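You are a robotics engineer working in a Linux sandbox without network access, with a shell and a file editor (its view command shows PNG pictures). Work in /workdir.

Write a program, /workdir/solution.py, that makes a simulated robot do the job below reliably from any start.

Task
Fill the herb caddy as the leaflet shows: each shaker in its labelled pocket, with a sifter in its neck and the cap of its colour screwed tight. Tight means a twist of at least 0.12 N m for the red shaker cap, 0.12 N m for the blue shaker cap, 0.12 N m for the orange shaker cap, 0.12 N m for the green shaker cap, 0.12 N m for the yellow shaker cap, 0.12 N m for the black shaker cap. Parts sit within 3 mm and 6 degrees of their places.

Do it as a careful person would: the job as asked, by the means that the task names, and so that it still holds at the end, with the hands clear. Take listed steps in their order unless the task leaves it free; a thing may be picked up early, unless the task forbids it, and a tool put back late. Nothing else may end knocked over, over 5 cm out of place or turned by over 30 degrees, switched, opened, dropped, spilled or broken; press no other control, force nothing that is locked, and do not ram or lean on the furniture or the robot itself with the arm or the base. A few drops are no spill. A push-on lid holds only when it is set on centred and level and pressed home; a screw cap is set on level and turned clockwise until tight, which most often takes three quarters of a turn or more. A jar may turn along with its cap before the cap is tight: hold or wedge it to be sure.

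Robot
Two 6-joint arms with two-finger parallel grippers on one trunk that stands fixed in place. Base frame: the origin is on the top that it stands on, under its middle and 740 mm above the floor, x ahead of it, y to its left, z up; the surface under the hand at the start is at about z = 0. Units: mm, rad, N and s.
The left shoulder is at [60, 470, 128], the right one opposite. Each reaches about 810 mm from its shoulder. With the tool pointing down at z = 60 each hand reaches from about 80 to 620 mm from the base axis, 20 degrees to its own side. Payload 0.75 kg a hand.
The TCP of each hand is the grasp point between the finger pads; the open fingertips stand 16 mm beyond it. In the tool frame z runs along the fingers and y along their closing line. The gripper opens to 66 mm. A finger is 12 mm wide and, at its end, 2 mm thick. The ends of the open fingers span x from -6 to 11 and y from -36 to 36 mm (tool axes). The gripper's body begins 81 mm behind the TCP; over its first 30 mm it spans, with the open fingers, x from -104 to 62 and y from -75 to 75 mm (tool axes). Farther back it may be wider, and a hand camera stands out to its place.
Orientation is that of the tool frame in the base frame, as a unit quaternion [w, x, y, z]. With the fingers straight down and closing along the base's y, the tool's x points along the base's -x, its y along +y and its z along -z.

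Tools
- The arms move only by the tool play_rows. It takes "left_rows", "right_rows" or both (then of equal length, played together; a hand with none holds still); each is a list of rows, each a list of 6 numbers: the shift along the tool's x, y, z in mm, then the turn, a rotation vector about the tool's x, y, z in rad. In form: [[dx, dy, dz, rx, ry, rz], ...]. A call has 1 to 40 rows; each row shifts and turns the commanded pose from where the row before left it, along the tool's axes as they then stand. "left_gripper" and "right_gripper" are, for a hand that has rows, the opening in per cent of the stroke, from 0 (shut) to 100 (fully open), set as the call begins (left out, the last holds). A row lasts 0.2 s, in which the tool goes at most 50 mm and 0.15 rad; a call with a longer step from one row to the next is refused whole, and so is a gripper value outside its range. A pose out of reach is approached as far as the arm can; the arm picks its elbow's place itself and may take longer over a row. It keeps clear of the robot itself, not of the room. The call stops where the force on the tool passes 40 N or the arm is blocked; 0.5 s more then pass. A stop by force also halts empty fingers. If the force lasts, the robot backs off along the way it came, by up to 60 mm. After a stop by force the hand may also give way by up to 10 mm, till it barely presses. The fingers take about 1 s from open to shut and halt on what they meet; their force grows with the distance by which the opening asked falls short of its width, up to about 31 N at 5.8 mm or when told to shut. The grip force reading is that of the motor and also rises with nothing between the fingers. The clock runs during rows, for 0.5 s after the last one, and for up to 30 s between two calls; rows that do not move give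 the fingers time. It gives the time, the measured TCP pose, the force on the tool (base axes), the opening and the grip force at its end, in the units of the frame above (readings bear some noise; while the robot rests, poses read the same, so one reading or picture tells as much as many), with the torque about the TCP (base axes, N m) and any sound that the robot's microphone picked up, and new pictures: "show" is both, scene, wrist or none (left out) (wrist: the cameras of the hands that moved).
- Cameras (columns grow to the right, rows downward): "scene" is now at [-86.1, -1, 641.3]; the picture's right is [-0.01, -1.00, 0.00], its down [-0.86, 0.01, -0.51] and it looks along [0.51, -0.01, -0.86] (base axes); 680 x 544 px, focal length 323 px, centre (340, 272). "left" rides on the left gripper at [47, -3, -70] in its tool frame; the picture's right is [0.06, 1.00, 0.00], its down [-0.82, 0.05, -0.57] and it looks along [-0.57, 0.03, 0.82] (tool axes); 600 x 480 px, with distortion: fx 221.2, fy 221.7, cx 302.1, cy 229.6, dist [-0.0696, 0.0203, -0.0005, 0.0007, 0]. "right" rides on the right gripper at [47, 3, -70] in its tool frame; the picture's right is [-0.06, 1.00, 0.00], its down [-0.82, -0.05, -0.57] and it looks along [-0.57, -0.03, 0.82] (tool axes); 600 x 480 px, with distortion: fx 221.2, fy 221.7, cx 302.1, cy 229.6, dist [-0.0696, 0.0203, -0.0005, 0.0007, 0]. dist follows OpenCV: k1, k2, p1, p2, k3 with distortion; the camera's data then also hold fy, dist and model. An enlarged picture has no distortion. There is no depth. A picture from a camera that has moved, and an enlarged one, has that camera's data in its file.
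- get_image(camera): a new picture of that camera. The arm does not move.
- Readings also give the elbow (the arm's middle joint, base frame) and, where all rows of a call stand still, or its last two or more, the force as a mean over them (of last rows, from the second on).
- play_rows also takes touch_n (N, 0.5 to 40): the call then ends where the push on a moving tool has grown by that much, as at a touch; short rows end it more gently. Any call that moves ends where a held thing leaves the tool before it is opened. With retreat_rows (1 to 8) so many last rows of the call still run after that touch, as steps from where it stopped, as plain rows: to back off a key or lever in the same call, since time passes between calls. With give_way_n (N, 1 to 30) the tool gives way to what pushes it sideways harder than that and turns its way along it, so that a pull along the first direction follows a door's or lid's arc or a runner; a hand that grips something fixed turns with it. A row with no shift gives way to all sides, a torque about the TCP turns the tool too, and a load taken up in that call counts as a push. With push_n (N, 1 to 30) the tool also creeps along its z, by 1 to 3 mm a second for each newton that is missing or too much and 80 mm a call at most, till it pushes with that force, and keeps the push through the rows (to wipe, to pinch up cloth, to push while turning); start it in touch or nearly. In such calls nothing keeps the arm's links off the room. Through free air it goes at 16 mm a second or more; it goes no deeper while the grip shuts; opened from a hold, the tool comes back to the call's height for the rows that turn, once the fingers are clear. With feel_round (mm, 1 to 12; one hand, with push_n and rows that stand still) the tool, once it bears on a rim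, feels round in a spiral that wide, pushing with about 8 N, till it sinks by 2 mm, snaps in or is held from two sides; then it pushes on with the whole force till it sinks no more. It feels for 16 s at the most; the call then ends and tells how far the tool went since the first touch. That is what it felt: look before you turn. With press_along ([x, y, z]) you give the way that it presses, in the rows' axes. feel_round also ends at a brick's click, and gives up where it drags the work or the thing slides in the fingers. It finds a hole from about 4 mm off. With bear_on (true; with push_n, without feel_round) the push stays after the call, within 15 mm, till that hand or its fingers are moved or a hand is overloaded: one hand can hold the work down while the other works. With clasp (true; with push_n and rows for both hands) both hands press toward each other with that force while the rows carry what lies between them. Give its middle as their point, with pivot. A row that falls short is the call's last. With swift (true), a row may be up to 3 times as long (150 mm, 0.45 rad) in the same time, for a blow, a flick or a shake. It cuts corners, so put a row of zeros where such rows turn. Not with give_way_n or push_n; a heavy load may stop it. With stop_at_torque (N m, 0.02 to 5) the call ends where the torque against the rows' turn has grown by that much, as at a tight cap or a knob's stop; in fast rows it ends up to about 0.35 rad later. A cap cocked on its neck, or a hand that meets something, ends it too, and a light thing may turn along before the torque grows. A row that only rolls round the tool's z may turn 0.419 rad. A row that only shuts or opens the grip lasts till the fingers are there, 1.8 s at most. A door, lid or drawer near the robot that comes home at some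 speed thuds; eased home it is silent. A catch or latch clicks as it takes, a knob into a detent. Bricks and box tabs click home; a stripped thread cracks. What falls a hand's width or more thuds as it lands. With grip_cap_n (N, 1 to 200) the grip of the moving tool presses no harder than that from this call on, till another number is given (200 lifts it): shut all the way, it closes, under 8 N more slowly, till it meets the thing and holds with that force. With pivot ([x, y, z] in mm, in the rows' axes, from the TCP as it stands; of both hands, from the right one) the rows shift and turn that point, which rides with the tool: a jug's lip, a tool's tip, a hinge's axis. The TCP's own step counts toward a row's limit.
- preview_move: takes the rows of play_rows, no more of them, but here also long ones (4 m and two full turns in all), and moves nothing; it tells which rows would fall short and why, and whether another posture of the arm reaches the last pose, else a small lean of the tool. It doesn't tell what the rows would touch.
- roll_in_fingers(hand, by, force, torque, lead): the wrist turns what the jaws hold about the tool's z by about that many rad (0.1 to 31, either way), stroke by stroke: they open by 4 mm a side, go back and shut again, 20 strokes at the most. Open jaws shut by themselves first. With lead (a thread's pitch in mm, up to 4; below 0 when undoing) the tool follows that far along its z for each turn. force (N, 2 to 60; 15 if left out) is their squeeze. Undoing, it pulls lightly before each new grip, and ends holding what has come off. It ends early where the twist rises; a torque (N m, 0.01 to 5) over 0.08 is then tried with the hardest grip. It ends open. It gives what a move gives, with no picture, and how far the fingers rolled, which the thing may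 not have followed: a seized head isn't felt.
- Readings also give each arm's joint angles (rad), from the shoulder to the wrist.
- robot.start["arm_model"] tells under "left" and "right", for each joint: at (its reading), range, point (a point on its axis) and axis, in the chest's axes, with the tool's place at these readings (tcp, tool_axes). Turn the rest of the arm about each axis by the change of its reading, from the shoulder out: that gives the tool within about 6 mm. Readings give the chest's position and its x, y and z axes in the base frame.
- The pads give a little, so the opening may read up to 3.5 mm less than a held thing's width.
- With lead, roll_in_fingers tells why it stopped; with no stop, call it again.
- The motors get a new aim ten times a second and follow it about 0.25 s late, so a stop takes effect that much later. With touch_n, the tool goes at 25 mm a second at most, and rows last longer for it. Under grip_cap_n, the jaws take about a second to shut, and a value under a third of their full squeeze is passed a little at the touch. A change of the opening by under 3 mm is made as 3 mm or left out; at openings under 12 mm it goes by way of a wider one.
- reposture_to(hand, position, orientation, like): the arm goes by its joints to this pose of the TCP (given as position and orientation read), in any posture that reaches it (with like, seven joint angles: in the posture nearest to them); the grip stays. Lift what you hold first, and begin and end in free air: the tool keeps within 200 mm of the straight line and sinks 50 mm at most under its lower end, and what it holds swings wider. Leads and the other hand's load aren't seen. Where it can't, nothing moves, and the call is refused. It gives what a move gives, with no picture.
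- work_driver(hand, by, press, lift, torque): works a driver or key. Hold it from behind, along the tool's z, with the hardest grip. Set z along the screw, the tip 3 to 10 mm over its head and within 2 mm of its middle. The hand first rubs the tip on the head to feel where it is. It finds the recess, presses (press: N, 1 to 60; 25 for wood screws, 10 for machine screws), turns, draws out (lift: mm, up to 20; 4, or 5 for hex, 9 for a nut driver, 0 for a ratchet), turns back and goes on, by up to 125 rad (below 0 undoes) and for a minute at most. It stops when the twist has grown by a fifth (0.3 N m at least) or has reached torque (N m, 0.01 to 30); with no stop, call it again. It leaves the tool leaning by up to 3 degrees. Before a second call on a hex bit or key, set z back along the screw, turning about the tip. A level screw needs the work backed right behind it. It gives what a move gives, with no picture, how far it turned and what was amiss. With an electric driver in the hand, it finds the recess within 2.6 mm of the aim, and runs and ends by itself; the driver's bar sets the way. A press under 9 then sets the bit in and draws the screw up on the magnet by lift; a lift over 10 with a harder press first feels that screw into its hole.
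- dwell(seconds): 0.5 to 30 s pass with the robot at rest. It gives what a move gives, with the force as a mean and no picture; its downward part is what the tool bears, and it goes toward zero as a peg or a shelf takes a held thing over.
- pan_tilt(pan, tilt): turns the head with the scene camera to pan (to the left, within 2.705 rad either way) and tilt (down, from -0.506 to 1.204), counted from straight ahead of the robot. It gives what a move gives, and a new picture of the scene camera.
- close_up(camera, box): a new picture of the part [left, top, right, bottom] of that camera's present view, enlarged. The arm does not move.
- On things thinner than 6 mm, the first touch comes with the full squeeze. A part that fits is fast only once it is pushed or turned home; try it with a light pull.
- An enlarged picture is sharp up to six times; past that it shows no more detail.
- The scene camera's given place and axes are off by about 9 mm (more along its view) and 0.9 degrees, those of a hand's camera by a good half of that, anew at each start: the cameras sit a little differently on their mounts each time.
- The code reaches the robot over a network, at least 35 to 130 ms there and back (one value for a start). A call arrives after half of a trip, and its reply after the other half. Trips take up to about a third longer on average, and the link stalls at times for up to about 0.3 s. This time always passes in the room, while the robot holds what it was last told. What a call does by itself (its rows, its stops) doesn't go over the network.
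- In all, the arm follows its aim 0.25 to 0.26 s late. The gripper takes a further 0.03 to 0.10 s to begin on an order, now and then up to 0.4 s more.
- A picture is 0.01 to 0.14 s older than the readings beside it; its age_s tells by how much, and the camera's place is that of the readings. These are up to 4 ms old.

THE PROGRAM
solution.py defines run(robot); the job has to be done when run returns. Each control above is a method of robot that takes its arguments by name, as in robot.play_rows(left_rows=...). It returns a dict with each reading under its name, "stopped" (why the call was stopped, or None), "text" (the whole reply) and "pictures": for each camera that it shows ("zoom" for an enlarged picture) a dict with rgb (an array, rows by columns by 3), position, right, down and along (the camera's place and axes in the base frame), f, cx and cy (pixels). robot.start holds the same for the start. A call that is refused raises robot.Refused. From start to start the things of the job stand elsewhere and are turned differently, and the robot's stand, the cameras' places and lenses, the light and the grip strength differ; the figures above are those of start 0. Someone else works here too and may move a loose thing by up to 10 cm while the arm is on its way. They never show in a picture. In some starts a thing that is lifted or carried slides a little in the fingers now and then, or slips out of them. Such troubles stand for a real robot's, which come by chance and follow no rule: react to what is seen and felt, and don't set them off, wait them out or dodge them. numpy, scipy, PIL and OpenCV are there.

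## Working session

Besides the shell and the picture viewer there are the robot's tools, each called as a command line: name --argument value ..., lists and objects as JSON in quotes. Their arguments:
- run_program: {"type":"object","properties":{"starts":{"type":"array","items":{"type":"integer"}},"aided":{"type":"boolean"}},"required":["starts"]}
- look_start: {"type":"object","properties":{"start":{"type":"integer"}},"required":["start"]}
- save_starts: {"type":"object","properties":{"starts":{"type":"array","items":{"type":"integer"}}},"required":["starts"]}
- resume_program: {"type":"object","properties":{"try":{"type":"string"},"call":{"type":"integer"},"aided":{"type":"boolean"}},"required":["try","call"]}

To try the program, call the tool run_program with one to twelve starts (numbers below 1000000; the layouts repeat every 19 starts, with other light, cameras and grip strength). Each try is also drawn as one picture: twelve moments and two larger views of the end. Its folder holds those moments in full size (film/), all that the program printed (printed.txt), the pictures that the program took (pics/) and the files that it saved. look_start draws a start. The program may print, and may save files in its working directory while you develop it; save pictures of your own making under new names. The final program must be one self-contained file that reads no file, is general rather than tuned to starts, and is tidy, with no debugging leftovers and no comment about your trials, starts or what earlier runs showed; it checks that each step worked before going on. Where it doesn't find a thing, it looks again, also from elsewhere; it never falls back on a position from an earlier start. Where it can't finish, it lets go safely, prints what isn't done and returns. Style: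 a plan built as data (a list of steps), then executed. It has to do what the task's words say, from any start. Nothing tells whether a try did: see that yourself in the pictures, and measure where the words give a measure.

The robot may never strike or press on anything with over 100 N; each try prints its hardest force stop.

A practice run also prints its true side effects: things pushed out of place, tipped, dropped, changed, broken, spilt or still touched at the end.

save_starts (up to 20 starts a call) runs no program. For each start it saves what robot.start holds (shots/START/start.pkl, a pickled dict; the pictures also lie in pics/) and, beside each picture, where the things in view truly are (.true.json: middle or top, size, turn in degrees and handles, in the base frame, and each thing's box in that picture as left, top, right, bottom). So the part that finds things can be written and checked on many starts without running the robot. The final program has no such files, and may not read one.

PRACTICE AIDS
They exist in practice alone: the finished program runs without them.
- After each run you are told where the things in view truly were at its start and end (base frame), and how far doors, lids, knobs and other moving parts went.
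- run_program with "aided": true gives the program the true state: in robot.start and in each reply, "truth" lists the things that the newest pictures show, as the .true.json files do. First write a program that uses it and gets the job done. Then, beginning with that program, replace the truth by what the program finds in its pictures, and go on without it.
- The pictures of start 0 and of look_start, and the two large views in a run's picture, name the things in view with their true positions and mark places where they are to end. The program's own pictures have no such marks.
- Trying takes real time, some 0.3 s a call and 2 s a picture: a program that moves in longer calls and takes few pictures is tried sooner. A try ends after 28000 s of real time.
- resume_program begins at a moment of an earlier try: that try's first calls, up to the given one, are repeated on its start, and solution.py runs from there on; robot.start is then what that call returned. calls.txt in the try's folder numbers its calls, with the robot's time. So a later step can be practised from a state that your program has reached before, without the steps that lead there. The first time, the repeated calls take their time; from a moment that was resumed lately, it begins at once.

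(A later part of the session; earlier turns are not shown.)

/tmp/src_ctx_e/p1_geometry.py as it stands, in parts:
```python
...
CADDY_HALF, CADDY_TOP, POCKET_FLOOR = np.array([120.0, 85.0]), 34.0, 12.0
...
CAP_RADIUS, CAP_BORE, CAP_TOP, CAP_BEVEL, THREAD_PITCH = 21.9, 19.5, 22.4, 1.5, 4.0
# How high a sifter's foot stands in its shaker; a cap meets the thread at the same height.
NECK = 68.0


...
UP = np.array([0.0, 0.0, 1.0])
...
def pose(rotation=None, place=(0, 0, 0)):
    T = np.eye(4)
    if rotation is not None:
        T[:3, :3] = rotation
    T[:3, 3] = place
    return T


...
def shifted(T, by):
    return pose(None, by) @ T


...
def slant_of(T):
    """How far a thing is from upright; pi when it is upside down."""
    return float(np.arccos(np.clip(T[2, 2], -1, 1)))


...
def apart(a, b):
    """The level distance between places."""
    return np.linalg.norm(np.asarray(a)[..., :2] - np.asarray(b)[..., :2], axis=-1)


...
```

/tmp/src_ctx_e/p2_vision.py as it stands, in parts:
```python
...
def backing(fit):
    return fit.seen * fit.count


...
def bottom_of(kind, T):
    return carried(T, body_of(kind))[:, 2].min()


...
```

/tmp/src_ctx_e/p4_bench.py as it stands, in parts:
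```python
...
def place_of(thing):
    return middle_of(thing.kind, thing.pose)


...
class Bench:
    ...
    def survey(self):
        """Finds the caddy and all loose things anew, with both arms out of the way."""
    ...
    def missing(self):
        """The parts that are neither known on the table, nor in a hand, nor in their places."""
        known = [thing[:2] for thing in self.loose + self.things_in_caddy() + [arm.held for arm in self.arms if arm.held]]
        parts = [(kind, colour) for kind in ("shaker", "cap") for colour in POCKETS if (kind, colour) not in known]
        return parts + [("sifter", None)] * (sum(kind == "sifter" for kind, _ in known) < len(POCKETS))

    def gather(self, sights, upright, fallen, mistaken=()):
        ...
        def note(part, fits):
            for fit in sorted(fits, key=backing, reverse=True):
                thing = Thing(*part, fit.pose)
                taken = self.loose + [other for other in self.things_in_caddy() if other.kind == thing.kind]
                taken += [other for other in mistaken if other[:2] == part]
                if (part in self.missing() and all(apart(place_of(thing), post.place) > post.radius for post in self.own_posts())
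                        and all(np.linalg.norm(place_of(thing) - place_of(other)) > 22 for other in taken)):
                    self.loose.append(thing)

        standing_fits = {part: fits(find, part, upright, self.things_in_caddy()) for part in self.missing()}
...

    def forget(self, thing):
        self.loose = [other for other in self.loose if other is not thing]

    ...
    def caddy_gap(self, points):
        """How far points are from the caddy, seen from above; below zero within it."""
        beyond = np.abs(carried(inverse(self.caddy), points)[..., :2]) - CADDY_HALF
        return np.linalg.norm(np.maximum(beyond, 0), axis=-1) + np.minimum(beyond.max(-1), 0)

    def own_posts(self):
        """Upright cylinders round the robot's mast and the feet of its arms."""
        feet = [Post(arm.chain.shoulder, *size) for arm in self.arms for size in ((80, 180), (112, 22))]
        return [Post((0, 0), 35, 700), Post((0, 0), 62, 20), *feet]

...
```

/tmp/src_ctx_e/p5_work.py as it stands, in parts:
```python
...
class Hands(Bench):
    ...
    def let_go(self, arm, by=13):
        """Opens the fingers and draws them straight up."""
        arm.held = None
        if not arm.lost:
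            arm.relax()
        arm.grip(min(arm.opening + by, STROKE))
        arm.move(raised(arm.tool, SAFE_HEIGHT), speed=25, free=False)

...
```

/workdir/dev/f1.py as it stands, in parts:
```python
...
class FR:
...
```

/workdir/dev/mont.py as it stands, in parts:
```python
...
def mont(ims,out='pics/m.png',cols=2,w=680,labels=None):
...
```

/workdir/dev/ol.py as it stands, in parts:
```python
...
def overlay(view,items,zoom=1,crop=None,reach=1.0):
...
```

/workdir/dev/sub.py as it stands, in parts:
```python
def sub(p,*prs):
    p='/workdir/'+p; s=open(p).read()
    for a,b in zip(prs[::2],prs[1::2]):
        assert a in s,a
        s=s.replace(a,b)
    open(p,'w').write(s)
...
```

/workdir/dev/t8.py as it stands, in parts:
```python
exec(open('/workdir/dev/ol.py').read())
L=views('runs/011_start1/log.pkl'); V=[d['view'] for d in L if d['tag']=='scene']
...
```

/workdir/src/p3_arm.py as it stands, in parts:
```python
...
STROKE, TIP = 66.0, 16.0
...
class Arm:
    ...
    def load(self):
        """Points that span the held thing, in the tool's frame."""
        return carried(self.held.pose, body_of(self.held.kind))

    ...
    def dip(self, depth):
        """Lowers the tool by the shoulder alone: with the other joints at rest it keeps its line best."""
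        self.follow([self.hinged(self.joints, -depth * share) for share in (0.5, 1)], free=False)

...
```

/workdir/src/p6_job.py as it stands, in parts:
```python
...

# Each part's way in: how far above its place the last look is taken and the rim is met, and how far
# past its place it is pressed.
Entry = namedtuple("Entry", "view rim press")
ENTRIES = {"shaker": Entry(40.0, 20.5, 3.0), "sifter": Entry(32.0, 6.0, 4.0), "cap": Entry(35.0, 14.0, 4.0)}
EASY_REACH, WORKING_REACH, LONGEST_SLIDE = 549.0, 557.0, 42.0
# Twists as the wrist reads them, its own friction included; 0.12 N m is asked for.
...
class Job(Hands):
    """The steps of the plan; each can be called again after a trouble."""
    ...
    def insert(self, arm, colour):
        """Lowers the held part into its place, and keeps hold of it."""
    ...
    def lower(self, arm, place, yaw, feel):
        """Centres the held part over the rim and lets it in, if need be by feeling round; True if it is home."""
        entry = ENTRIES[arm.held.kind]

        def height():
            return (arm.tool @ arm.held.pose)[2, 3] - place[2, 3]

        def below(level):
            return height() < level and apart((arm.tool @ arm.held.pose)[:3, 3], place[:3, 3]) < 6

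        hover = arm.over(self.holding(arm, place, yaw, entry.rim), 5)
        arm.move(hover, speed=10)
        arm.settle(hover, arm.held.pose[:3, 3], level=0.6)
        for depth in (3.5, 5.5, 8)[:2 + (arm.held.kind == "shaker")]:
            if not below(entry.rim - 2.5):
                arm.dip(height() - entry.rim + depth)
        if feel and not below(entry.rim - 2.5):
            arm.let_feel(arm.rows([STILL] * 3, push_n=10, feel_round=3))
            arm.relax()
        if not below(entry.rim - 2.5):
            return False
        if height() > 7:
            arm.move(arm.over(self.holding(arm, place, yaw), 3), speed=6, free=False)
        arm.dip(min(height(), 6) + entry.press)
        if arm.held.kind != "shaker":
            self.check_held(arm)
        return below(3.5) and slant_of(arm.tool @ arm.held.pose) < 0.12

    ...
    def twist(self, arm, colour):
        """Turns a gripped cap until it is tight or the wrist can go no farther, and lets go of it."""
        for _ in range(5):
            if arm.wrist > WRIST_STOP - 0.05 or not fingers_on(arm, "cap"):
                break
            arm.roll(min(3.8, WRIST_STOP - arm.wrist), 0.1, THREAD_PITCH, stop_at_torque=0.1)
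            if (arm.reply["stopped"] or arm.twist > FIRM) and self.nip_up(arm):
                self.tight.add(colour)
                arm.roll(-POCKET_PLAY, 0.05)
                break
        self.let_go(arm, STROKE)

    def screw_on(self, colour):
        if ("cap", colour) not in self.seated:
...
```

View /workdir/pics/m.png

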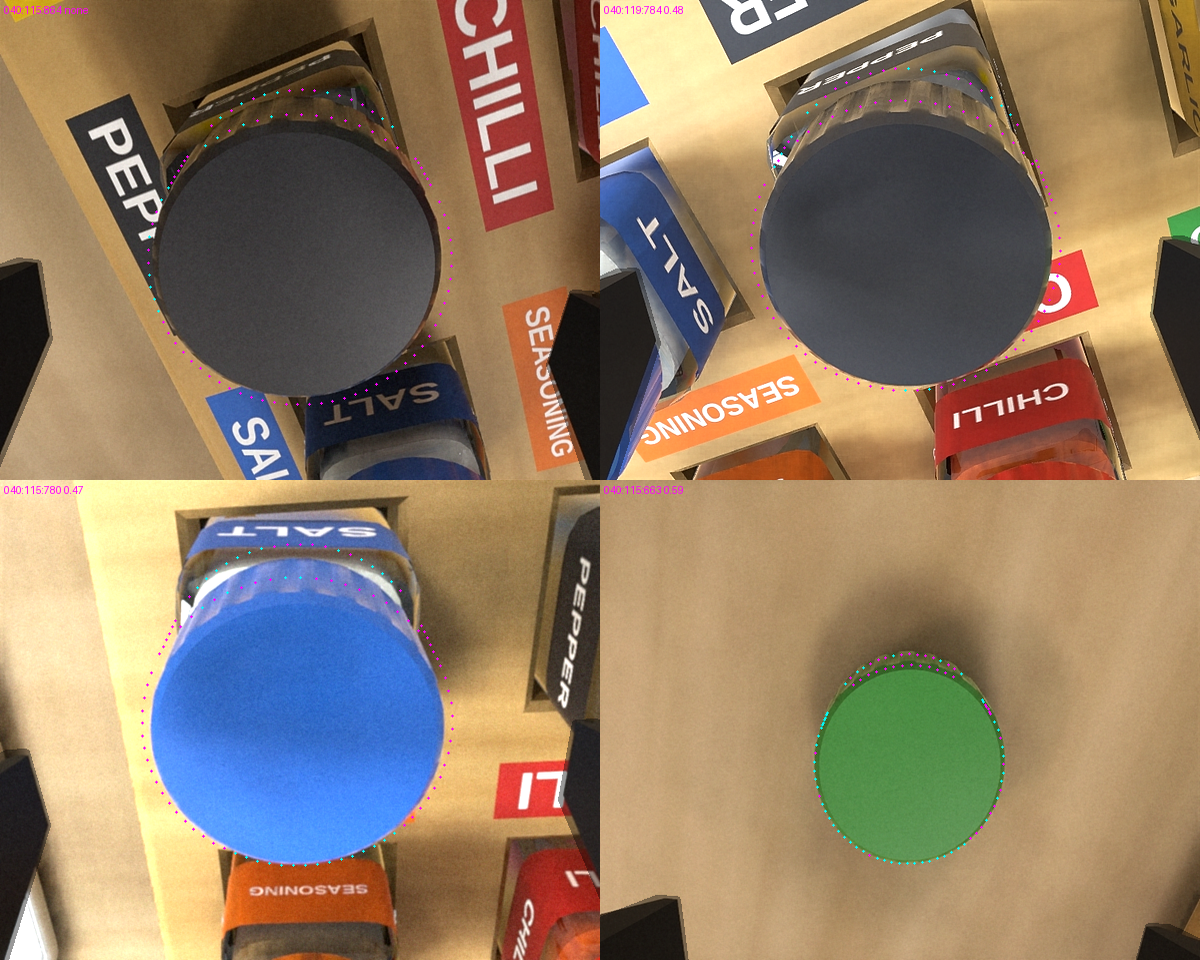

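```bash
cd /workdir; cat > /tmp/ed.py <<'P'
import sys; sys.path.insert(0,'/workdir/dev')
from sub import *
sub('src/p1_geometry.py',
'''# How high a sifter's foot stands in its shaker; a cap meets the thread at the same height.
NECK = 68.0
''','''# How high a sifter's foot stands in its shaker, which is also where a cap meets the thread; and a tight cap's.
NECK, SCREWED_DOWN = 68.0, 63.0
''')
sub('src/p6_job.py',
'''# Each part's way in: how far above its place the last look is taken and the rim is met, and how far
# past its place it is pressed.
Entry = namedtuple("Entry", "view rim press")
ENTRIES = {"shaker": Entry(40.0, 20.5, 3.0), "sifter": Entry(32.0, 6.0, 4.0), "cap": Entry(35.0, 14.0, 4.0)}
''','''# Each part's way in: how far above its place the last look is taken, the rim is met and nothing can catch
# any more; and how far past its place it is pressed.
Entry = namedtuple("Entry", "view rim inside press")
ENTRIES = {"shaker": Entry(40.0, 20.5, 17.0, 3.0), "sifter": Entry(32.0, 6.0, 3.2, 4.0),
           "cap": Entry(35.0, 14.0, 10.0, 4.0)}
''',
'''        for depth in (3.5, 5.5, 8)[:2 + (arm.held.kind == "shaker")]:
            if not below(entry.rim - 2.5):
                arm.dip(height() - entry.rim + depth)
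        if feel and not below(entry.rim - 2.5):
''','''        for depth in (1, 3, 5.5):
            if not below(entry.inside):
                arm.dip(height() - entry.inside + depth)
        if feel and not below(entry.inside):
''',
'''        if not below(entry.rim - 2.5):
            return False''','''        if not below(entry.inside):
            return False''',
'''lets go of it."""
        for _ in range(5):
''','''lets go of it."""
        start, seat = arm.wrist, self.seated["cap", colour]
        for _ in range(5):
''',
'''                break
        self.let_go(arm, STROKE)
''','''                break
        sunk = np.inf if colour in self.tight else THREAD_PITCH * (arm.wrist - start) / (2 * np.pi)
        self.seated["cap", colour] = shifted(seat, -min(sunk, seat[2, 3] - POCKET_FLOOR - SCREWED_DOWN) * UP)
        self.let_go(arm, STROKE)
''')
sub('src/p4_bench.py',
'''                if (part in self.missing() and all(apart(place_of(thing), post.place) > post.radius for post in self.own_posts())
                        and all(np.linalg.norm(place_of(thing) - place_of(other)) > 22 for other in taken)):
                    self.loose.append(thing)
''','''                if (part in self.missing() and self.can_lie(thing)
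                        and all(np.linalg.norm(place_of(thing) - place_of(other)) > 22 for other in taken)):
                    self.loose.append(thing)
''',
'''    def forget(self, thing):
''','''    def can_lie(self, thing):
        """Whether a thing at this pose would be clear of the table, the caddy's body and the robot."""
        place, floor = place_of(thing), POCKET_FLOOR if self.caddy_gap(place_of(thing)) < 0 else 0
        return (bottom_of(thing.kind, thing.pose) > floor - 6
                and all(apart(place, post.place) > post.radius for post in self.own_posts()))

    def forget(self, thing):
''')
P
python3 /tmp/ed.py; (time python3 dev/s1.py 040 038) 2>&1 | tail -22
```

```text
040_start112 caddy 0.99  min 0.76 0.95 0.80  missing [] fallen [] 10s
040_start113 caddy 0.99  min 0.77 0.94 0.70  missing [] fallen [] 8s
040_start114 caddy 0.99  min 0.82 0.94 0.71  missing [] fallen [] 9s
040_start115 caddy 1.00  min 0.80 0.90 0.90  missing [] fallen [('cap', 'black')] 28s
040_start118 caddy 1.00  min 0.75 0.94 0.69  missing [] fallen [] 25s
040_start119 caddy 1.00  min 0.80 0.88 0.61  missing [] fallen [] 30s
040_start120 caddy 0.97  min 0.81 0.93 0.73  missing [] fallen [] 7s
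040_start121 caddy 1.00  min 0.72 0.91 0.70  missing [] fallen [] 9s
038_start102 caddy 1.00  min 0.80 0.92 0.68  missing [] fallen [] 26s
038_start104 caddy 0.99  min 0.77 0.90 0.68  missing [] fallen [] 25s
038_start105 caddy 1.00  min 0.79 0.94 0.70  missing [] fallen [] 9s
038_start106 caddy 0.98  min 0.82 0.90 0.70  missing [] fallen [] 9s
038_start108 caddy 1.00  min 0.83 0.93 0.72  missing [] fallen [] 8s
038_start109 caddy 1.00  min 0.82 0.94 0.72  missing [] fallen [] 8s
038_start111 caddy 0.98  min 0.79 0.93 0.75  missing [] fallen [] 9s
038_start112 caddy 0.99  min 0.78 0.94 0.76  missing [] fallen [] 9s

real	2m3.917s
user	3m49.152s
sys	0m1.463s
```

```bash
cd /workdir; cat > dev/s2.py <<'P'
from f1 import *
ims=[];lab=[]
for d in sys.argv[1:]:
    d='runs/%s_start%s'%tuple(d.split(':'))
    sc=[f for f in sorted(glob.glob(d+'/pics/*_scene.png'))[1:2]]
    n=int(sc[0].split('/')[-1][:3]); zs=[d+'/pics/%03d_zoom.png'%(n+k) for k in(1,2,3)]
    r=FR(); r.start=pickle.load(open('runs/034_start100/state_04.pkl','rb'))['start']
    r.get_image=lambda camera:{'pictures':{'scene':load(sc[0])}}; it=iter(zs); r.close_up=lambda camera,box:{'pictures':{'zoom':load(next(it))}}
    b=Job(r); b.park=lambda a:None; S=[]
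    import ol
    inner=ol.find; inner2=ol.find_fallen
    def f(view,kind,colour,*a,**k):
        x=inner(view,kind,colour,*a,**k); S.extend((view,kind,colour,q) for q in x); return x
    def f2(view,kind,colour,*a,**k):
        x=inner2(view,kind,colour,*a,**k); S.extend((view,kind,colour,q) for q in x[:3]); return x
    ol.find=f; ol.find_fallen=f2
    b.survey(); ol.find=inner; ol.find_fallen=inner2
    for v,k,c,q in S:
        if (k,c)==('cap','black'):
            ch=any(t.pose is q.pose for t in b.loose)
            print(d,q.pose[:3,3],'slant %.0f seen %.2f n%d'%(np.degrees(slant_of(q.pose)),q.seen,q.count),'bottom %.1f'%bottom_of(k,q.pose),ch)
            if ch or slant_of(q.pose)<.1: ims.append(overlay(v,[(k,c,q.pose)],crop=1.8)); lab.append('%s %.2f'%(d[5:],q.seen))
mont(ims,cols=3,w=500,labels=lab)
P
python3 dev/s2.py 040:115 040:119 040:118
```

```text
runs/040_start115 [ 322.62 -317.07    3.63] slant 0 seen 0.61 n70 bottom 3.6 False
runs/040_start115 [290.53  13.19   8.23] slant 56 seen 0.70 n82 bottom -9.8 False
runs/040_start115 [288.94  26.46  10.36] slant 55 seen 0.68 n79 bottom -7.6 False
runs/040_start115 [ 373.95 -141.39   19.12] slant 97 seen 0.58 n45 bottom -5.4 False
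runs/040_start115 [ 312.91 -298.6    36.66] slant 120 seen 0.58 n76 bottom 6.5 True
runs/040_start115 [ 315.23 -307.3    15.62] slant 24 seen 0.60 n66 bottom 6.8 False
runs/040_start119 [ 314.03 -320.7     2.62] slant 0 seen 0.61 n70 bottom 2.5 True
runs/040_start119 [222.09  -2.34  14.65] slant 63 seen 0.80 n94 bottom -4.8 False
runs/040_start119 [222.6   -5.21  16.47] slant 63 seen 0.80 n93 bottom -3.0 False
runs/040_start119 [ 306.22 -311.38   12.65] slant 20 seen 0.60 n66 bottom 5.1 False
runs/040_start119 [ 309.29 -316.32   23.14] slant 48 seen 0.71 n50 bottom 7.0 False
runs/040_start119 [ 309.16 -316.42   23.01] slant 47 seen 0.62 n42 bottom 6.9 False
runs/040_start118 [ 315.81 -335.87    2.2 ] slant 0 seen 0.69 n79 bottom 2.2 True
```

View /workdir/pics/m.png

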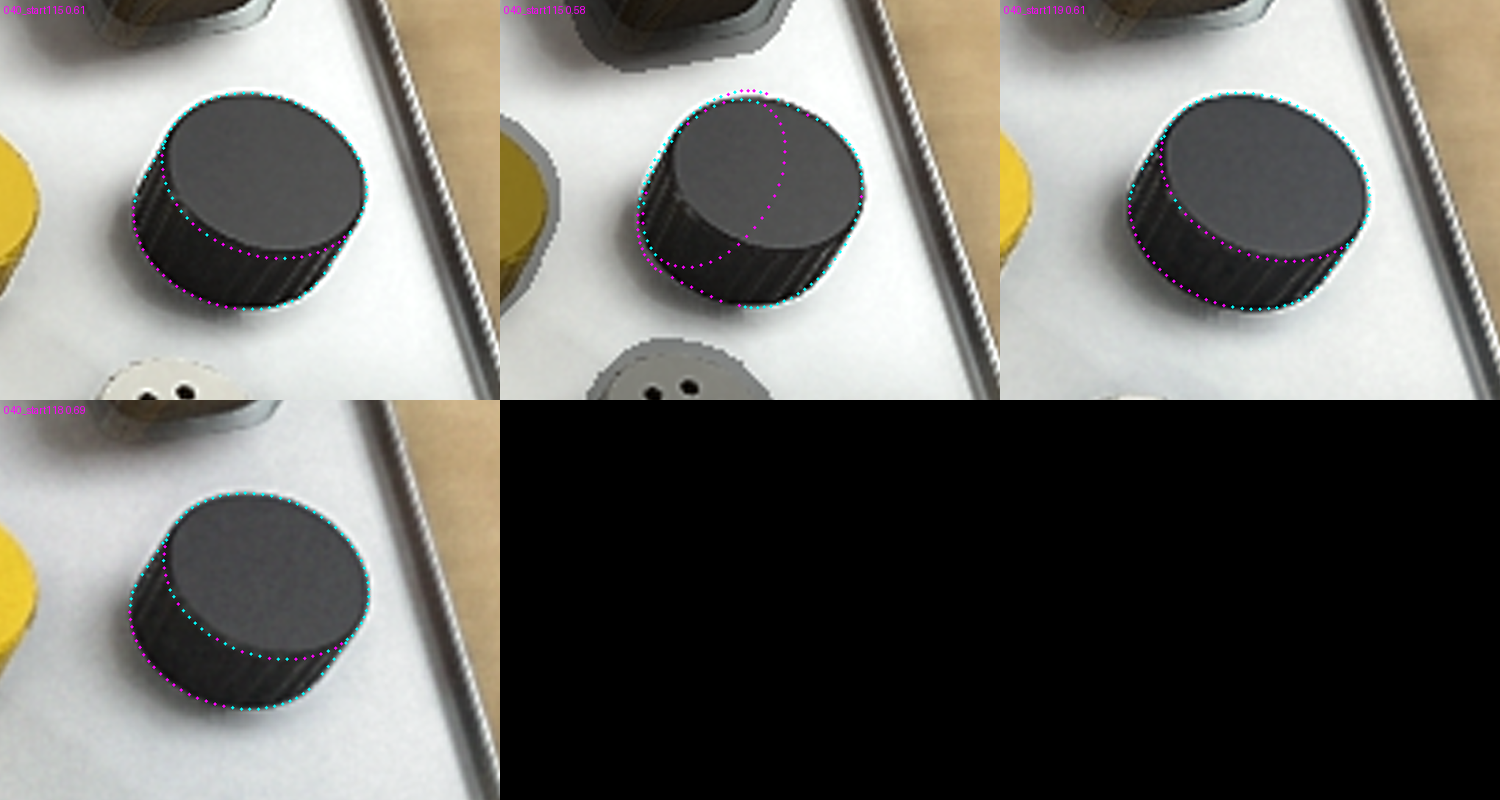

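```bash
cd /workdir; cat > /tmp/ed.py <<'P'
import sys; sys.path.insert(0,'/workdir/dev')
from sub import *
sub('src/p4_bench.py',
'''for fit in sorted(fits, key=backing, reverse=True):''',
'''for fit in sorted(fits, key=lambda fit: -backing(fit) * (1.2 if slant_of(fit.pose) < 0.04 else 1)):''')
P
python3 /tmp/ed.py; python3 dev/s2.py 040:115 | grep True; dev/build.sh dev/full.py
```

```text
runs/040_start115 [ 322.62 -317.07    3.63] slant 0 seen 0.61 n70 bottom 3.6 True
2107 solution.py
```

run_program --starts '[122,123,124,125,126,127,128,129,130,211,212,131]' --aided true

```text
start 122: the program ran to its end; ended at 1220 s after 785 calls; force stops 0; side effects: none; picture: runs/041_start122/film.png
truly, at the start (base frame, mm): bamboo herb caddy middle [294.0, 54.0, 17.0], turned 86.0 degrees; garlic shaker middle [388.0, 394.0, 41.0], turned -94.0 degrees; white sifter middle [242.0, 392.0, 11.0], turned -89.0 degrees; oregano shaker middle [390.0, 322.0, 41.0], turned -85.0 degrees; white sifter middle [244.0, 320.0, 11.0], turned -89.0 degrees; salt shaker middle [391.0, 250.0, 41.0], turned -81.0 degrees; white sifter middle [245.0, 248.0, 11.0], turned -89.0 degrees; chilli shaker middle [394.0, -178.0, 41.0], turned -95.0 degrees; white sifter middle [248.0, -178.0, 11.0], turned -90.0 degrees; pepper shaker middle [394.0, -250.0, 41.0], turned -86.0 degrees; white sifter middle [163.0, -232.0, 7.0], turned -20.0 degrees; seasoning shaker middle [394.0, -322.0, 41.0], turned -82.0 degrees; white sifter middle [93.0, -306.0, 7.0], turned -126.0 degrees; red shaker cap middle [315.0, 393.0, 15.0], turned -89.0 degrees; blue shaker cap middle [317.0, 321.0, 15.0], turned -89.0 degrees; orange shaker cap middle [318.0, 249.0, 15.0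], turned -89.0 degrees
truly, at the end (base frame, mm): bamboo herb caddy middle [294.0, 53.0, 17.0], turned 86.0 degrees; garlic shaker middle [321.0, -24.0, 49.0], turned 173.0 degrees; oregano shaker middle [239.0, -19.0, 49.0], turned -97.0 degrees; salt shaker middle [331.0, 127.0, 49.0], turned -5.0 degrees; chilli shaker middle [245.0, 57.0, 49.0], turned -96.0 degrees; pepper shaker middle [326.0, 51.0, 49.0], turned 174.0 degrees; seasoning shaker middle [249.0, 132.0, 49.0], turned 85.0 degrees; white sifter middle [322.0, -24.0, 87.0], turned 88.0 degrees; red shaker cap middle [245.0, 57.0, 86.0], turned -111.0 degrees; blue shaker cap middle [331.0, 127.0, 86.0], turned -133.0 degrees; orange shaker cap middle [249.0, 132.0, 86.0], turned -139.0 degrees; green shaker cap middle [239.0, -19.0, 86.0], turned -88.0 degrees; yellow shaker cap middle [321.0, -24.0, 86.0], turned -97.0 degrees; black shaker cap middle [326.0, 51.0, 86.0], turned 58.0 degrees; first steel tray middle [316.0, 321.0, 6.0], turned -89.0 degrees; letter r block middle [294.0, 555.0, 13.0], turned -176.0 degrees

start 123: the program ran to its end; ended at 1310 s after 826 calls; force stops 0; side effects: none; picture: runs/041_start123/film.png
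truly, at the start (base frame, mm): bamboo herb caddy middle [323.0, -7.0, 17.0], turned 180.0 degrees; garlic shaker middle [405.0, 384.0, 41.0], turned -95.0 degrees; white sifter middle [259.0, 385.0, 11.0], turned -90.0 degrees; oregano shaker middle [405.0, 312.0, 41.0], turned -86.0 degrees; white sifter middle [259.0, 313.0, 11.0], turned -90.0 degrees; salt shaker middle [405.0, 240.0, 41.0], turned -82.0 degrees; white sifter middle [259.0, 241.0, 11.0], turned -90.0 degrees; chilli shaker middle [394.0, -178.0, 41.0], turned -95.0 degrees; white sifter middle [248.0, -178.0, 11.0], turned -90.0 degrees; pepper shaker middle [394.0, -250.0, 41.0], turned -86.0 degrees; white sifter middle [255.0, -313.0, 11.0], turned -167.0 degrees; seasoning shaker middle [394.0, -322.0, 41.0], turned -82.0 degrees; white sifter middle [97.0, -298.0, 7.0], turned 28.0 degrees; red shaker cap middle [332.0, 384.0, 15.0], turned -90.0 degrees; blue shaker cap middle [332.0, 312.0, 15.0], turned -90.0 degrees; orange shaker cap middle [332.0, 240.0, 15.0], turned -90.0 degrees
truly, at the end (base frame, mm): bamboo herb caddy middle [307.0, 6.0, 17.0], turned 180.0 degrees; garlic shaker middle [383.0, 37.0, 49.0], turned -2.0 degrees; oregano shaker middle [383.0, -45.0, 49.0], turned -93.0 degrees; salt shaker middle [232.0, 38.0, 49.0], turned 87.0 degrees; chilli shaker middle [307.0, -45.0, 49.0], turned 176.0 degrees; pepper shaker middle [307.0, 38.0, 49.0], turned -2.0 degrees; seasoning shaker middle [231.0, -44.0, 49.0], turned -3.0 degrees; red shaker cap middle [307.0, -45.0, 86.0], turned 133.0 degrees; blue shaker cap middle [232.0, 38.0, 86.0], turned -179.0 degrees; orange shaker cap middle [231.0, -44.0, 86.0], turned -141.0 degrees; green shaker cap middle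 [383.0, -45.0, 86.0], turned -97.0 degrees; yellow shaker cap middle [383.0, 37.0, 86.0], turned -65.0 degrees; black shaker cap middle [307.0, 38.0, 86.0], turned -78.0 degrees; first steel tray middle [331.0, 312.0, 6.0], turned -90.0 degrees; letter r block middle [294.0, 555.0, 13.0], turned -176.0 degrees; second steel tray middle [320.0, -250.0, 6.0], turned -90.0 degrees

start 124: the program ran to its end; ended at 1299 s after 823 calls; force stops 0; side effects: none; picture: runs/041_start124/film.png
truly, at the start (base frame, mm): bamboo herb caddy middle [298.0, 36.0, 17.0], turned -7.0 degrees; garlic shaker middle [395.0, 361.0, 41.0], turned -96.0 degrees; white sifter middle [249.0, 363.0, 11.0], turned -91.0 degrees; oregano shaker middle [393.0, 289.0, 41.0], turned -87.0 degrees; white sifter middle [247.0, 291.0, 11.0], turned -91.0 degrees; salt shaker middle [392.0, 217.0, 41.0], turned -83.0 degrees; white sifter middle [246.0, 219.0, 11.0], turned -91.0 degrees; chilli shaker middle [400.0, -167.0, 41.0], turned -94.0 degrees; white sifter middle [254.0, -170.0, 11.0], turned -89.0 degrees; pepper shaker middle [402.0, -239.0, 41.0], turned -85.0 degrees; white sifter middle [118.0, -243.0, 7.0], turned 15.0 degrees; seasoning shaker middle [403.0, -311.0, 41.0], turned -81.0 degrees; white sifter middle [170.0, -346.0, 7.0], turned 83.0 degrees; red shaker cap middle [322.0, 362.0, 15.0], turned -91.0 degrees; blue shaker cap middle [320.0, 290.0, 15.0], turned -91.0 degrees; orange shaker cap middle [319.0, 218.0, 15.0], turned -91.0 degrees
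truly, at the end (base frame, mm): bamboo herb caddy middle [272.0, 15.0, 17.0], turned -8.0 degrees; garlic shaker middle [192.0, -6.0, 49.0], turned 80.0 degrees; oregano shaker middle [203.0, 75.0, 49.0], turned 170.0 degrees; salt shaker middle [343.0, -26.0, 49.0], turned 81.0 degrees; chilli shaker middle [278.0, 65.0, 49.0], turned -10.0 degrees; white sifter middle [344.0, -26.0, 87.0], turned 165.0 degrees; pepper shaker middle [267.0, -16.0, 49.0], turned 170.0 degrees; white sifter middle [267.0, -16.0, 87.0], turned 179.0 degrees; seasoning shaker middle [353.0, 55.0, 49.0], turned -9.0 degrees; white sifter middle [192.0, -5.0, 87.0], turned -154.0 degrees; red shaker cap middle [278.0, 65.0, 86.0], turned -117.0 degrees; blue shaker cap middle [343.0, -26.0, 86.0], turned 157.0 degrees; orange shaker cap middle [353.0, 55.0, 86.0], turned -124.0 degrees; green shaker cap middle [203.0, 75.0, 86.0], turned -56.0 degrees; yellow shaker cap middle [192.0, -6.0, 86.0], turned -76.0 degrees; black shaker cap middle [267.0, -16.0, 86.0], turned -84.0 degrees

start 125: the program ran to its end; ended at 1341 s after 835 calls; force stops 0; side effects: none; picture: runs/041_start125/film.png
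truly, at the start (base frame, mm): bamboo herb caddy middle [348.0, 35.0, 17.0], turned -78.0 degrees; garlic shaker middle [398.0, 382.0, 41.0], turned -98.0 degrees; white sifter middle [252.0, 390.0, 11.0], turned -93.0 degrees; oregano shaker middle [394.0, 310.0, 41.0], turned -89.0 degrees; white sifter middle [249.0, 318.0, 11.0], turned -93.0 degrees; salt shaker middle [390.0, 238.0, 41.0], turned -85.0 degrees; white sifter middle [245.0, 246.0, 11.0], turned -93.0 degrees; chilli shaker middle [394.0, -178.0, 41.0], turned -95.0 degrees; white sifter middle [248.0, -178.0, 11.0], turned -90.0 degrees; pepper shaker middle [394.0, -250.0, 41.0], turned -86.0 degrees; white sifter middle [109.0, -254.0, 7.0], turned 106.0 degrees; seasoning shaker middle [394.0, -322.0, 41.0], turned -82.0 degrees; white sifter middle [213.0, -328.0, 11.0], turned -175.0 degrees; red shaker cap middle [325.0, 386.0, 15.0], turned -93.0 degrees; blue shaker cap middle [321.0, 314.0, 15.0], turned -93.0 degrees; orange shaker cap middle [318.0, 242.0, 15.0], turned -93.0 degrees
truly, at the end (base frame, mm): bamboo herb caddy middle [322.0, 16.0, 17.0], turned -78.0 degrees; garlic shaker middle [274.0, 83.0, 49.0], turned -168.0 degrees; oregano shaker middle [355.0, 101.0, 49.0], turned 102.0 degrees; salt shaker middle [307.0, -65.0, 49.0], turned -79.0 degrees; chilli shaker middle [371.0, 27.0, 49.0], turned -79.0 degrees; pepper shaker middle [291.0, 10.0, 49.0], turned 11.0 degrees; seasoning shaker middle [387.0, -48.0, 49.0], turned -168.0 degrees; red shaker cap middle [371.0, 27.0, 86.0], turned 158.0 degrees; blue shaker cap middle [307.0, -65.0, 86.0], turned 118.0 degrees; orange shaker cap middle [387.0, -48.0, 86.0], turned 37.0 degrees; green shaker cap middle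 [355.0, 101.0, 86.0], turned -39.0 degrees; yellow shaker cap middle [274.0, 83.0, 86.0], turned -91.0 degrees; black shaker cap middle [291.0, 10.0, 86.0], turned -75.0 degrees; first steel tray middle [320.0, 314.0, 6.0], turned -93.0 degrees; letter r block middle [294.0, 555.0, 13.0], turned -176.0 degrees; second steel tray middle [320.0, -250.0, 6.0], turned -90.0 degrees

start 126: the program ran to its end; ended at 1324 s after 849 calls; force stops 0; side effects: none; picture: runs/041_start126/film.png
truly, at the start (base frame, mm): bamboo herb caddy middle [335.0, -14.0, 17.0], turned 28.0 degrees; garlic shaker middle [444.0, 342.0, 41.0], turned -95.0 degrees; white sifter middle [298.0, 342.0, 11.0], turned -90.0 degrees; oregano shaker middle [444.0, 270.0, 41.0], turned -86.0 degrees; white sifter middle [298.0, 270.0, 11.0], turned -90.0 degrees; salt shaker middle [444.0, 198.0, 41.0], turned -82.0 degrees; white sifter middle [298.0, 198.0, 11.0], turned -90.0 degrees; chilli shaker middle [449.0, -229.0, 41.0], turned -96.0 degrees; white sifter middle [303.0, -226.0, 11.0], turned -91.0 degrees; pepper shaker middle [447.0, -301.0, 41.0], turned -87.0 degrees; white sifter middle [273.0, -276.0, 11.0], turned 179.0 degrees; seasoning shaker middle [446.0, -373.0, 41.0], turned -83.0 degrees; white sifter middle [164.0, -288.0, 7.0], turned 176.0 degrees; red shaker cap middle [371.0, 342.0, 15.0], turned -90.0 degrees; blue shaker cap middle [371.0, 270.0, 15.0], turned -90.0 degrees; orange shaker cap middle [371.0, 198.0, 15.0], turned -90.0 degrees
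truly, at the end (base frame, mm): bamboo herb caddy middle [316.0, -46.0, 17.0], turned 28.0 degrees; garlic shaker middle [264.0, -110.0, 49.0], turned 27.0 degrees; white sifter middle [264.0, -111.0, 87.0], turned -1.0 degrees; oregano shaker middle [226.0, -38.0, 49.0], turned -156.0 degrees; salt shaker middle [398.0, -38.0, 49.0], turned -154.0 degrees; chilli shaker middle [292.0, -2.0, 49.0], turned -154.0 degrees; pepper shaker middle [331.0, -74.0, 49.0], turned 118.0 degrees; white sifter middle [226.0, -37.0, 87.0], turned -33.0 degrees; seasoning shaker middle [360.0, 34.0, 49.0], turned 25.0 degrees; white sifter middle [398.0, -38.0, 87.0], turned 120.0 degrees; red shaker cap middle [292.0, -2.0, 86.0], turned -180.0 degrees; blue shaker cap middle [398.0, -38.0, 86.0], turned 170.0 degrees; orange shaker cap middle [360.0, 34.0, 86.0], turned -144.0 degrees; green shaker cap middle [226.0, -38.0, 86.0], turned -66.0 degrees; yellow shaker cap middle [264.0, -110.0, 86.0], turned -70.0 degrees; black shaker cap middle [331.0, -74.0, 86.0], turned -106.0 degrees

start 127: the program ran to its end; ended at 1348 s after 870 calls; force stops 0; side effects: none; picture: runs/041_start127/film.png
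truly, at the start (base frame, mm): bamboo herb caddy middle [355.0, 20.0, 17.0], turned -95.0 degrees; garlic shaker middle [395.0, 395.0, 41.0], turned -97.0 degrees; white sifter middle [249.0, 401.0, 11.0], turned -92.0 degrees; oregano shaker middle [392.0, 324.0, 41.0], turned -88.0 degrees; white sifter middle [246.0, 329.0, 11.0], turned -92.0 degrees; salt shaker middle [389.0, 252.0, 41.0], turned -84.0 degrees; white sifter middle [243.0, 257.0, 11.0], turned -92.0 degrees; chilli shaker middle [394.0, -178.0, 41.0], turned -95.0 degrees; white sifter middle [248.0, -178.0, 11.0], turned -90.0 degrees; pepper shaker middle [394.0, -250.0, 41.0], turned -86.0 degrees; white sifter middle [219.0, -333.0, 11.0], turned 59.0 degrees; seasoning shaker middle [394.0, -322.0, 41.0], turned -82.0 degrees; white sifter middle [139.0, -258.0, 7.0], turned -145.0 degrees; red shaker cap middle [322.0, 398.0, 15.0], turned -92.0 degrees; blue shaker cap middle [319.0, 326.0, 15.0], turned -92.0 degrees; orange shaker cap middle [316.0, 254.0, 15.0], turned -92.0 degrees
truly, at the end (base frame, mm): bamboo herb caddy middle [348.0, 30.0, 17.0], turned -95.0 degrees; garlic shaker middle [322.0, 109.0, 49.0], turned -8.0 degrees; oregano shaker middle [404.0, 102.0, 49.0], turned 82.0 degrees; salt shaker middle [310.0, -42.0, 49.0], turned -96.0 degrees; chilli shaker middle [397.0, 26.0, 49.0], turned -95.0 degrees; pepper shaker middle [315.0, 33.0, 49.0], turned -95.0 degrees; seasoning shaker middle [391.0, -50.0, 49.0], turned 173.0 degrees; red shaker cap middle [397.0, 26.0, 86.0], turned 161.0 degrees; blue shaker cap middle [310.0, -42.0, 86.0], turned 178.0 degrees; orange shaker cap middle [391.0, -50.0, 86.0], turned -160.0 degrees; green shaker cap middle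 [404.0, 102.0, 86.0], turned -59.0 degrees; yellow shaker cap middle [322.0, 109.0, 86.0], turned -54.0 degrees; black shaker cap middle [315.0, 33.0, 86.0], turned -46.0 degrees; first steel tray middle [318.0, 326.0, 6.0], turned -92.0 degrees; letter r block middle [294.0, 555.0, 13.0], turned -176.0 degrees; second steel tray middle [320.0, -250.0, 6.0], turned -90.0 degrees

start 128: the program ran to its end; ended at 1262 s after 812 calls; force stops 0; side effects: none; picture: runs/041_start128/film.png
truly, at the start (base frame, mm): bamboo herb caddy middle [292.0, 27.0, 17.0], turned -66.0 degrees; garlic shaker middle [394.0, 392.0, 41.0], turned -95.0 degrees; white sifter middle [248.0, 392.0, 11.0], turned -90.0 degrees; oregano shaker middle [394.0, 320.0, 41.0], turned -86.0 degrees; white sifter middle [248.0, 320.0, 11.0], turned -90.0 degrees; salt shaker middle [394.0, 248.0, 41.0], turned -82.0 degrees; white sifter middle [248.0, 248.0, 11.0], turned -90.0 degrees; chilli shaker middle [394.0, -178.0, 41.0], turned -95.0 degrees; white sifter middle [248.0, -178.0, 11.0], turned -90.0 degrees; pepper shaker middle [394.0, -250.0, 41.0], turned -86.0 degrees; white sifter middle [170.0, -339.0, 7.0], turned 5.0 degrees; seasoning shaker middle [394.0, -322.0, 41.0], turned -82.0 degrees; white sifter middle [256.0, -342.0, 11.0], turned 165.0 degrees; red shaker cap middle [321.0, 392.0, 15.0], turned -90.0 degrees; blue shaker cap middle [321.0, 320.0, 15.0], turned -90.0 degrees; orange shaker cap middle [321.0, 248.0, 15.0], turned -90.0 degrees
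truly, at the end (base frame, mm): bamboo herb caddy middle [292.0, 27.0, 17.0], turned -66.0 degrees; garlic shaker middle [232.0, 83.0, 49.0], turned -158.0 degrees; oregano shaker middle [307.0, 117.0, 49.0], turned -69.0 degrees; salt shaker middle [295.0, -56.0, 49.0], turned 23.0 degrees; chilli shaker middle [338.0, 47.0, 49.0], turned -67.0 degrees; pepper shaker middle [264.0, 14.0, 49.0], turned 22.0 degrees; seasoning shaker middle [369.0, -22.0, 49.0], turned -158.0 degrees; red shaker cap middle [338.0, 47.0, 86.0], turned -130.0 degrees; blue shaker cap middle [295.0, -56.0, 86.0], turned 146.0 degrees; orange shaker cap middle [369.0, -22.0, 86.0], turned 180.0 degrees; green shaker cap middle [307.0, 117.0, 86.0], turned -67.0 degrees; yellow shaker cap middle [232.0, 83.0, 86.0], turned -69.0 degrees; black shaker cap middle [264.0, 14.0, 86.0], turned -83.0 degrees; first steel tray middle [320.0, 320.0, 6.0], turned -90.0 degrees; letter r block middle [294.0, 555.0, 13.0], turned -176.0 degrees; second steel tray middle [320.0, -250.0, 6.0], turned -90.0 degrees

start 129: the program ran to its end; ended at 1299 s after 836 calls; force stops 0; side effects: none; picture: runs/041_start129/film.png
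truly, at the start (base frame, mm): bamboo herb caddy middle [375.0, 2.0, 17.0], turned -90.0 degrees; garlic shaker middle [429.0, 354.0, 41.0], turned -91.0 degrees; white sifter middle [283.0, 344.0, 11.0], turned -86.0 degrees; oregano shaker middle [433.0, 282.0, 41.0], turned -82.0 degrees; white sifter middle [288.0, 272.0, 11.0], turned -86.0 degrees; salt shaker middle [438.0, 210.0, 41.0], turned -78.0 degrees; white sifter middle [292.0, 201.0, 11.0], turned -86.0 degrees; chilli shaker middle [455.0, -230.0, 41.0], turned -94.0 degrees; white sifter middle [309.0, -232.0, 11.0], turned -89.0 degrees; pepper shaker middle [455.0, -302.0, 41.0], turned -85.0 degrees; white sifter middle [157.0, -315.0, 7.0], turned 150.0 degrees; seasoning shaker middle [456.0, -374.0, 41.0], turned -81.0 degrees; white sifter middle [285.0, -403.0, 11.0], turned -117.0 degrees; red shaker cap middle [356.0, 349.0, 15.0], turned -86.0 degrees; blue shaker cap middle [360.0, 277.0, 15.0], turned -86.0 degrees; orange shaker cap middle [365.0, 205.0, 15.0], turned -86.0 degrees
truly, at the end (base frame, mm): bamboo herb caddy middle [352.0, -26.0, 17.0], turned -91.0 degrees; garlic shaker middle [322.0, 51.0, 49.0], turned 86.0 degrees; oregano shaker middle [404.0, 49.0, 49.0], turned 86.0 degrees; salt shaker middle [318.0, -101.0, 49.0], turned -3.0 degrees; chilli shaker middle [402.0, -28.0, 49.0], turned -94.0 degrees; pepper shaker middle [320.0, -25.0, 49.0], turned -93.0 degrees; seasoning shaker middle [400.0, -104.0, 49.0], turned 176.0 degrees; red shaker cap middle [402.0, -28.0, 86.0], turned 178.0 degrees; blue shaker cap middle [318.0, -101.0, 86.0], turned -166.0 degrees; orange shaker cap middle [400.0, -104.0, 86.0], turned -179.0 degrees; green shaker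 cap middle [404.0, 49.0, 86.0], turned -36.0 degrees; yellow shaker cap middle [322.0, 51.0, 86.0], turned -56.0 degrees; black shaker cap middle [320.0, -25.0, 86.0], turned -90.0 degrees; letter r block middle [344.0, 505.0, 13.0], turned -176.0 degrees; letter p block middle [282.0, 533.0, 13.0], turned -98.0 degrees; second steel tray middle [381.0, -303.0, 6.0], turned -89.0 degrees

start 130: the program ran to its end; ended at 1434 s after 884 calls; force stops 0; side effects: none; picture: runs/041_start130/film.png
truly, at the start (base frame, mm): bamboo herb caddy middle [385.0, 29.0, 17.0], turned -101.0 degrees; garlic shaker middle [452.0, 396.0, 41.0], turned -98.0 degrees; white sifter middle [306.0, 403.0, 11.0], turned -93.0 degrees; oregano shaker middle [448.0, 324.0, 41.0], turned -89.0 degrees; white sifter middle [302.0, 331.0, 11.0], turned -93.0 degrees; salt shaker middle [445.0, 252.0, 41.0], turned -85.0 degrees; white sifter middle [299.0, 260.0, 11.0], turned -93.0 degrees; chilli shaker middle [453.0, -169.0, 41.0], turned -95.0 degrees; white sifter middle [307.0, -169.0, 11.0], turned -90.0 degrees; pepper shaker middle [453.0, -241.0, 41.0], turned -86.0 degrees; white sifter middle [199.0, -240.0, 7.0], turned -3.0 degrees; seasoning shaker middle [453.0, -313.0, 41.0], turned -82.0 degrees; white sifter middle [93.0, -243.0, 7.0], turned 10.0 degrees; red shaker cap middle [379.0, 400.0, 15.0], turned -93.0 degrees; blue shaker cap middle [375.0, 328.0, 15.0], turned -93.0 degrees; orange shaker cap middle [372.0, 256.0, 15.0], turned -93.0 degrees
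truly, at the end (base frame, mm): bamboo herb caddy middle [362.0, 54.0, 17.0], turned -100.0 degrees; garlic shaker middle [343.0, 134.0, 49.0], turned 77.0 degrees; oregano shaker middle [425.0, 120.0, 49.0], turned 79.0 degrees; salt shaker middle [318.0, -17.0, 49.0], turned -101.0 degrees; chilli shaker middle [412.0, 45.0, 49.0], turned -105.0 degrees; pepper shaker middle [330.0, 59.0, 49.0], turned 168.0 degrees; seasoning shaker middle [399.0, -30.0, 49.0], turned 79.0 degrees; red shaker cap middle [412.0, 45.0, 86.0], turned -127.0 degrees; blue shaker cap middle [318.0, -17.0, 86.0], turned -180.0 degrees; orange shaker cap middle [399.0, -30.0, 86.0], turned -163.0 degrees; green shaker cap middle [425.0, 120.0, 86.0], turned -40.0 degrees; yellow shaker cap middle [343.0, 134.0, 86.0], turned -52.0 degrees; black shaker cap middle [330.0, 59.0, 86.0], turned -55.0 degrees; first steel tray middle [374.0, 328.0, 6.0], turned -93.0 degrees; letter r block middle [344.0, 555.0, 13.0], turned -176.0 degrees; letter p block middle [282.0, 583.0, 13.0], turned -98.0 degrees

start 211: the program ran to its end; ended at 681 s after 532 calls; force stops 0; side effects: none; picture: runs/041_start211/film.png
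truly, at the start (base frame, mm): bamboo herb caddy middle [331.0, -21.0, 17.0], turned 95.0 degrees; garlic shaker middle [394.0, 333.0, 41.0], turned -91.0 degrees; white sifter middle [248.0, 324.0, 11.0], turned -86.0 degrees; oregano shaker middle [398.0, 262.0, 41.0], turned -82.0 degrees; white sifter middle [252.0, 253.0, 11.0], turned -86.0 degrees; salt shaker middle [403.0, 190.0, 41.0], turned -78.0 degrees; white sifter middle [257.0, 181.0, 11.0], turned -86.0 degrees; chilli shaker middle [400.0, -230.0, 41.0], turned -96.0 degrees; white sifter middle [254.0, -229.0, 11.0], turned -91.0 degrees; pepper shaker middle [400.0, -302.0, 41.0], turned -87.0 degrees; white sifter middle [109.0, -336.0, 7.0], turned -40.0 degrees; seasoning shaker middle [399.0, -374.0, 41.0], turned -83.0 degrees; white sifter middle [179.0, -395.0, 7.0], turned -80.0 degrees; red shaker cap middle [321.0, 329.0, 15.0], turned -86.0 degrees; blue shaker cap middle [325.0, 257.0, 15.0], turned -86.0 degrees; orange shaker cap middle [330.0, 185.0, 15.0], turned -86.0 degrees
truly, at the end (base frame, mm): bamboo herb caddy middle [331.0, -21.0, 17.0], turned 95.0 degrees; garlic shaker middle [369.0, -94.0, 49.0], turned 95.0 degrees; white sifter middle [248.0, 324.0, 11.0], turned -86.0 degrees; oregano shaker middle [288.0, -100.0, 49.0], turned 95.0 degrees; white sifter middle [357.0, 57.0, 87.0], turned 1.0 degrees; salt shaker middle [357.0, 57.0, 49.0], turned 5.0 degrees; white sifter middle [274.0, 50.0, 87.0], turned 111.0 degrees; chilli shaker middle [280.0, -25.0, 49.0], turned -85.0 degrees; white sifter middle [280.0, -25.0, 87.0], turned -15.0 degrees; pepper shaker middle [363.0, -17.0, 49.0], turned -85.0 degrees; white sifter middle [288.0, -100.0, 87.0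], turned 166.0 degrees; seasoning shaker middle [274.0, 50.0, 49.0], turned 94.0 degrees; white sifter middle [179.0, -395.0, 7.0], turned -80.0 degrees; red shaker cap middle [321.0, 329.0, 15.0], turned -86.0 degrees; blue shaker cap middle [325.0, 257.0, 15.0], turned -86.0 degrees; orange shaker cap middle [330.0, 185.0, 15.0], turned -86.0 degrees

start 212: the program ran to its end; ended at 1254 s after 827 calls; force stops 0; side effects: none; picture: runs/041_start212/film.png
truly, at the start (base frame, mm): bamboo herb caddy middle [359.0, -83.0, 17.0], turned 158.0 degrees; garlic shaker middle [456.0, 301.0, 41.0], turned -95.0 degrees; white sifter middle [310.0, 302.0, 11.0], turned -90.0 degrees; oregano shaker middle [456.0, 229.0, 41.0], turned -86.0 degrees; white sifter middle [310.0, 230.0, 11.0], turned -90.0 degrees; salt shaker middle [455.0, 157.0, 41.0], turned -82.0 degrees; white sifter middle [309.0, 158.0, 11.0], turned -90.0 degrees; chilli shaker middle [456.0, -284.0, 41.0], turned -97.0 degrees; white sifter middle [310.0, -280.0, 11.0], turned -92.0 degrees; pepper shaker middle [454.0, -356.0, 41.0], turned -88.0 degrees; white sifter middle [308.0, -352.0, 11.0], turned -92.0 degrees; seasoning shaker middle [452.0, -427.0, 41.0], turned -84.0 degrees; white sifter middle [210.0, -376.0, 7.0], turned -145.0 degrees; red shaker cap middle [383.0, 302.0, 15.0], turned -90.0 degrees; blue shaker cap middle [383.0, 230.0, 15.0], turned -90.0 degrees; orange shaker cap middle [382.0, 158.0, 15.0], turned -90.0 degrees
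truly, at the end (base frame, mm): bamboo herb caddy middle [359.0, -83.0, 17.0], turned 158.0 degrees; garlic shaker middle [441.0, -80.0, 49.0], turned -113.0 degrees; white sifter middle [441.0, -80.0, 87.0], turned -148.0 degrees; oregano shaker middle [411.0, -157.0, 49.0], turned 157.0 degrees; white sifter middle [371.0, -54.0, 87.0], turned -138.0 degrees; salt shaker middle [300.0, -25.0, 49.0], turned 157.0 degrees; chilli shaker middle [340.0, -129.0, 49.0], turned 156.0 degrees; pepper shaker middle [371.0, -53.0, 49.0], turned -115.0 degrees; seasoning shaker middle [270.0, -101.0, 49.0], turned -24.0 degrees; red shaker cap middle [340.0, -129.0, 86.0], turned -107.0 degrees; blue shaker cap middle [300.0, -25.0, 86.0], turned -144.0 degrees; orange shaker cap middle [270.0, -101.0, 86.0], turned -156.0 degrees; green shaker cap middle [411.0, -157.0, 86.0], turned -110.0 degrees; yellow shaker cap middle [441.0, -80.0, 86.0], turned -87.0 degrees; black shaker cap middle [371.0, -53.0, 86.0], turned -107.0 degrees; letter r block middle [344.0, 455.0, 13.0], turned -176.0 degrees

start 131: the program ran to its end; ended at 1354 s after 849 calls; force stops 0; side effects: none; picture: runs/041_start131/film.png
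truly, at the start (base frame, mm): bamboo herb caddy middle [373.0, -39.0, 17.0], turned -88.0 degrees; garlic shaker middle [424.0, 329.0, 41.0], turned -89.0 degrees; white sifter middle [279.0, 315.0, 11.0], turned -84.0 degrees; oregano shaker middle [431.0, 258.0, 41.0], turned -80.0 degrees; white sifter middle [286.0, 243.0, 11.0], turned -84.0 degrees; salt shaker middle [438.0, 186.0, 41.0], turned -76.0 degrees; white sifter middle [293.0, 172.0, 11.0], turned -84.0 degrees; chilli shaker middle [444.0, -228.0, 41.0], turned -95.0 degrees; white sifter middle [298.0, -228.0, 11.0], turned -90.0 degrees; pepper shaker middle [444.0, -300.0, 41.0], turned -86.0 degrees; white sifter middle [221.0, -300.0, 7.0], turned -123.0 degrees; seasoning shaker middle [444.0, -372.0, 41.0], turned -82.0 degrees; white sifter middle [93.0, -280.0, 7.0], turned -75.0 degrees; red shaker cap middle [351.0, 322.0, 15.0], turned -84.0 degrees; blue shaker cap middle [358.0, 251.0, 15.0], turned -84.0 degrees; orange shaker cap middle [365.0, 179.0, 15.0], turned -84.0 degrees
truly, at the end (base frame, mm): bamboo herb caddy middle [351.0, -37.0, 17.0], turned -89.0 degrees; garlic shaker middle [318.0, 38.0, 49.0], turned 88.0 degrees; oregano shaker middle [400.0, 40.0, 49.0], turned 89.0 degrees; salt shaker middle [320.0, -113.0, 49.0], turned 89.0 degrees; chilli shaker middle [401.0, -37.0, 49.0], turned -89.0 degrees; pepper shaker middle [319.0, -38.0, 49.0], turned -93.0 degrees; seasoning shaker middle [402.0, -113.0, 49.0], turned 89.0 degrees; red shaker cap middle [401.0, -37.0, 86.0], turned 171.0 degrees; blue shaker cap middle [320.0, -113.0, 86.0], turned -176.0 degrees; orange shaker cap middle [402.0, -113.0, 86.0], turned -179.0 degrees; green shaker cap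 middle [400.0, 40.0, 86.0], turned -48.0 degrees; yellow shaker cap middle [318.0, 38.0, 86.0], turned -24.0 degrees; black shaker cap middle [319.0, -38.0, 86.0], turned -90.0 degrees; letter r block middle [344.0, 505.0, 13.0], turned -176.0 degrees; letter p block middle [282.0, 533.0, 13.0], turned -98.0 degrees; second steel tray middle [370.0, -300.0, 6.0], turned -90.0 degrees
```

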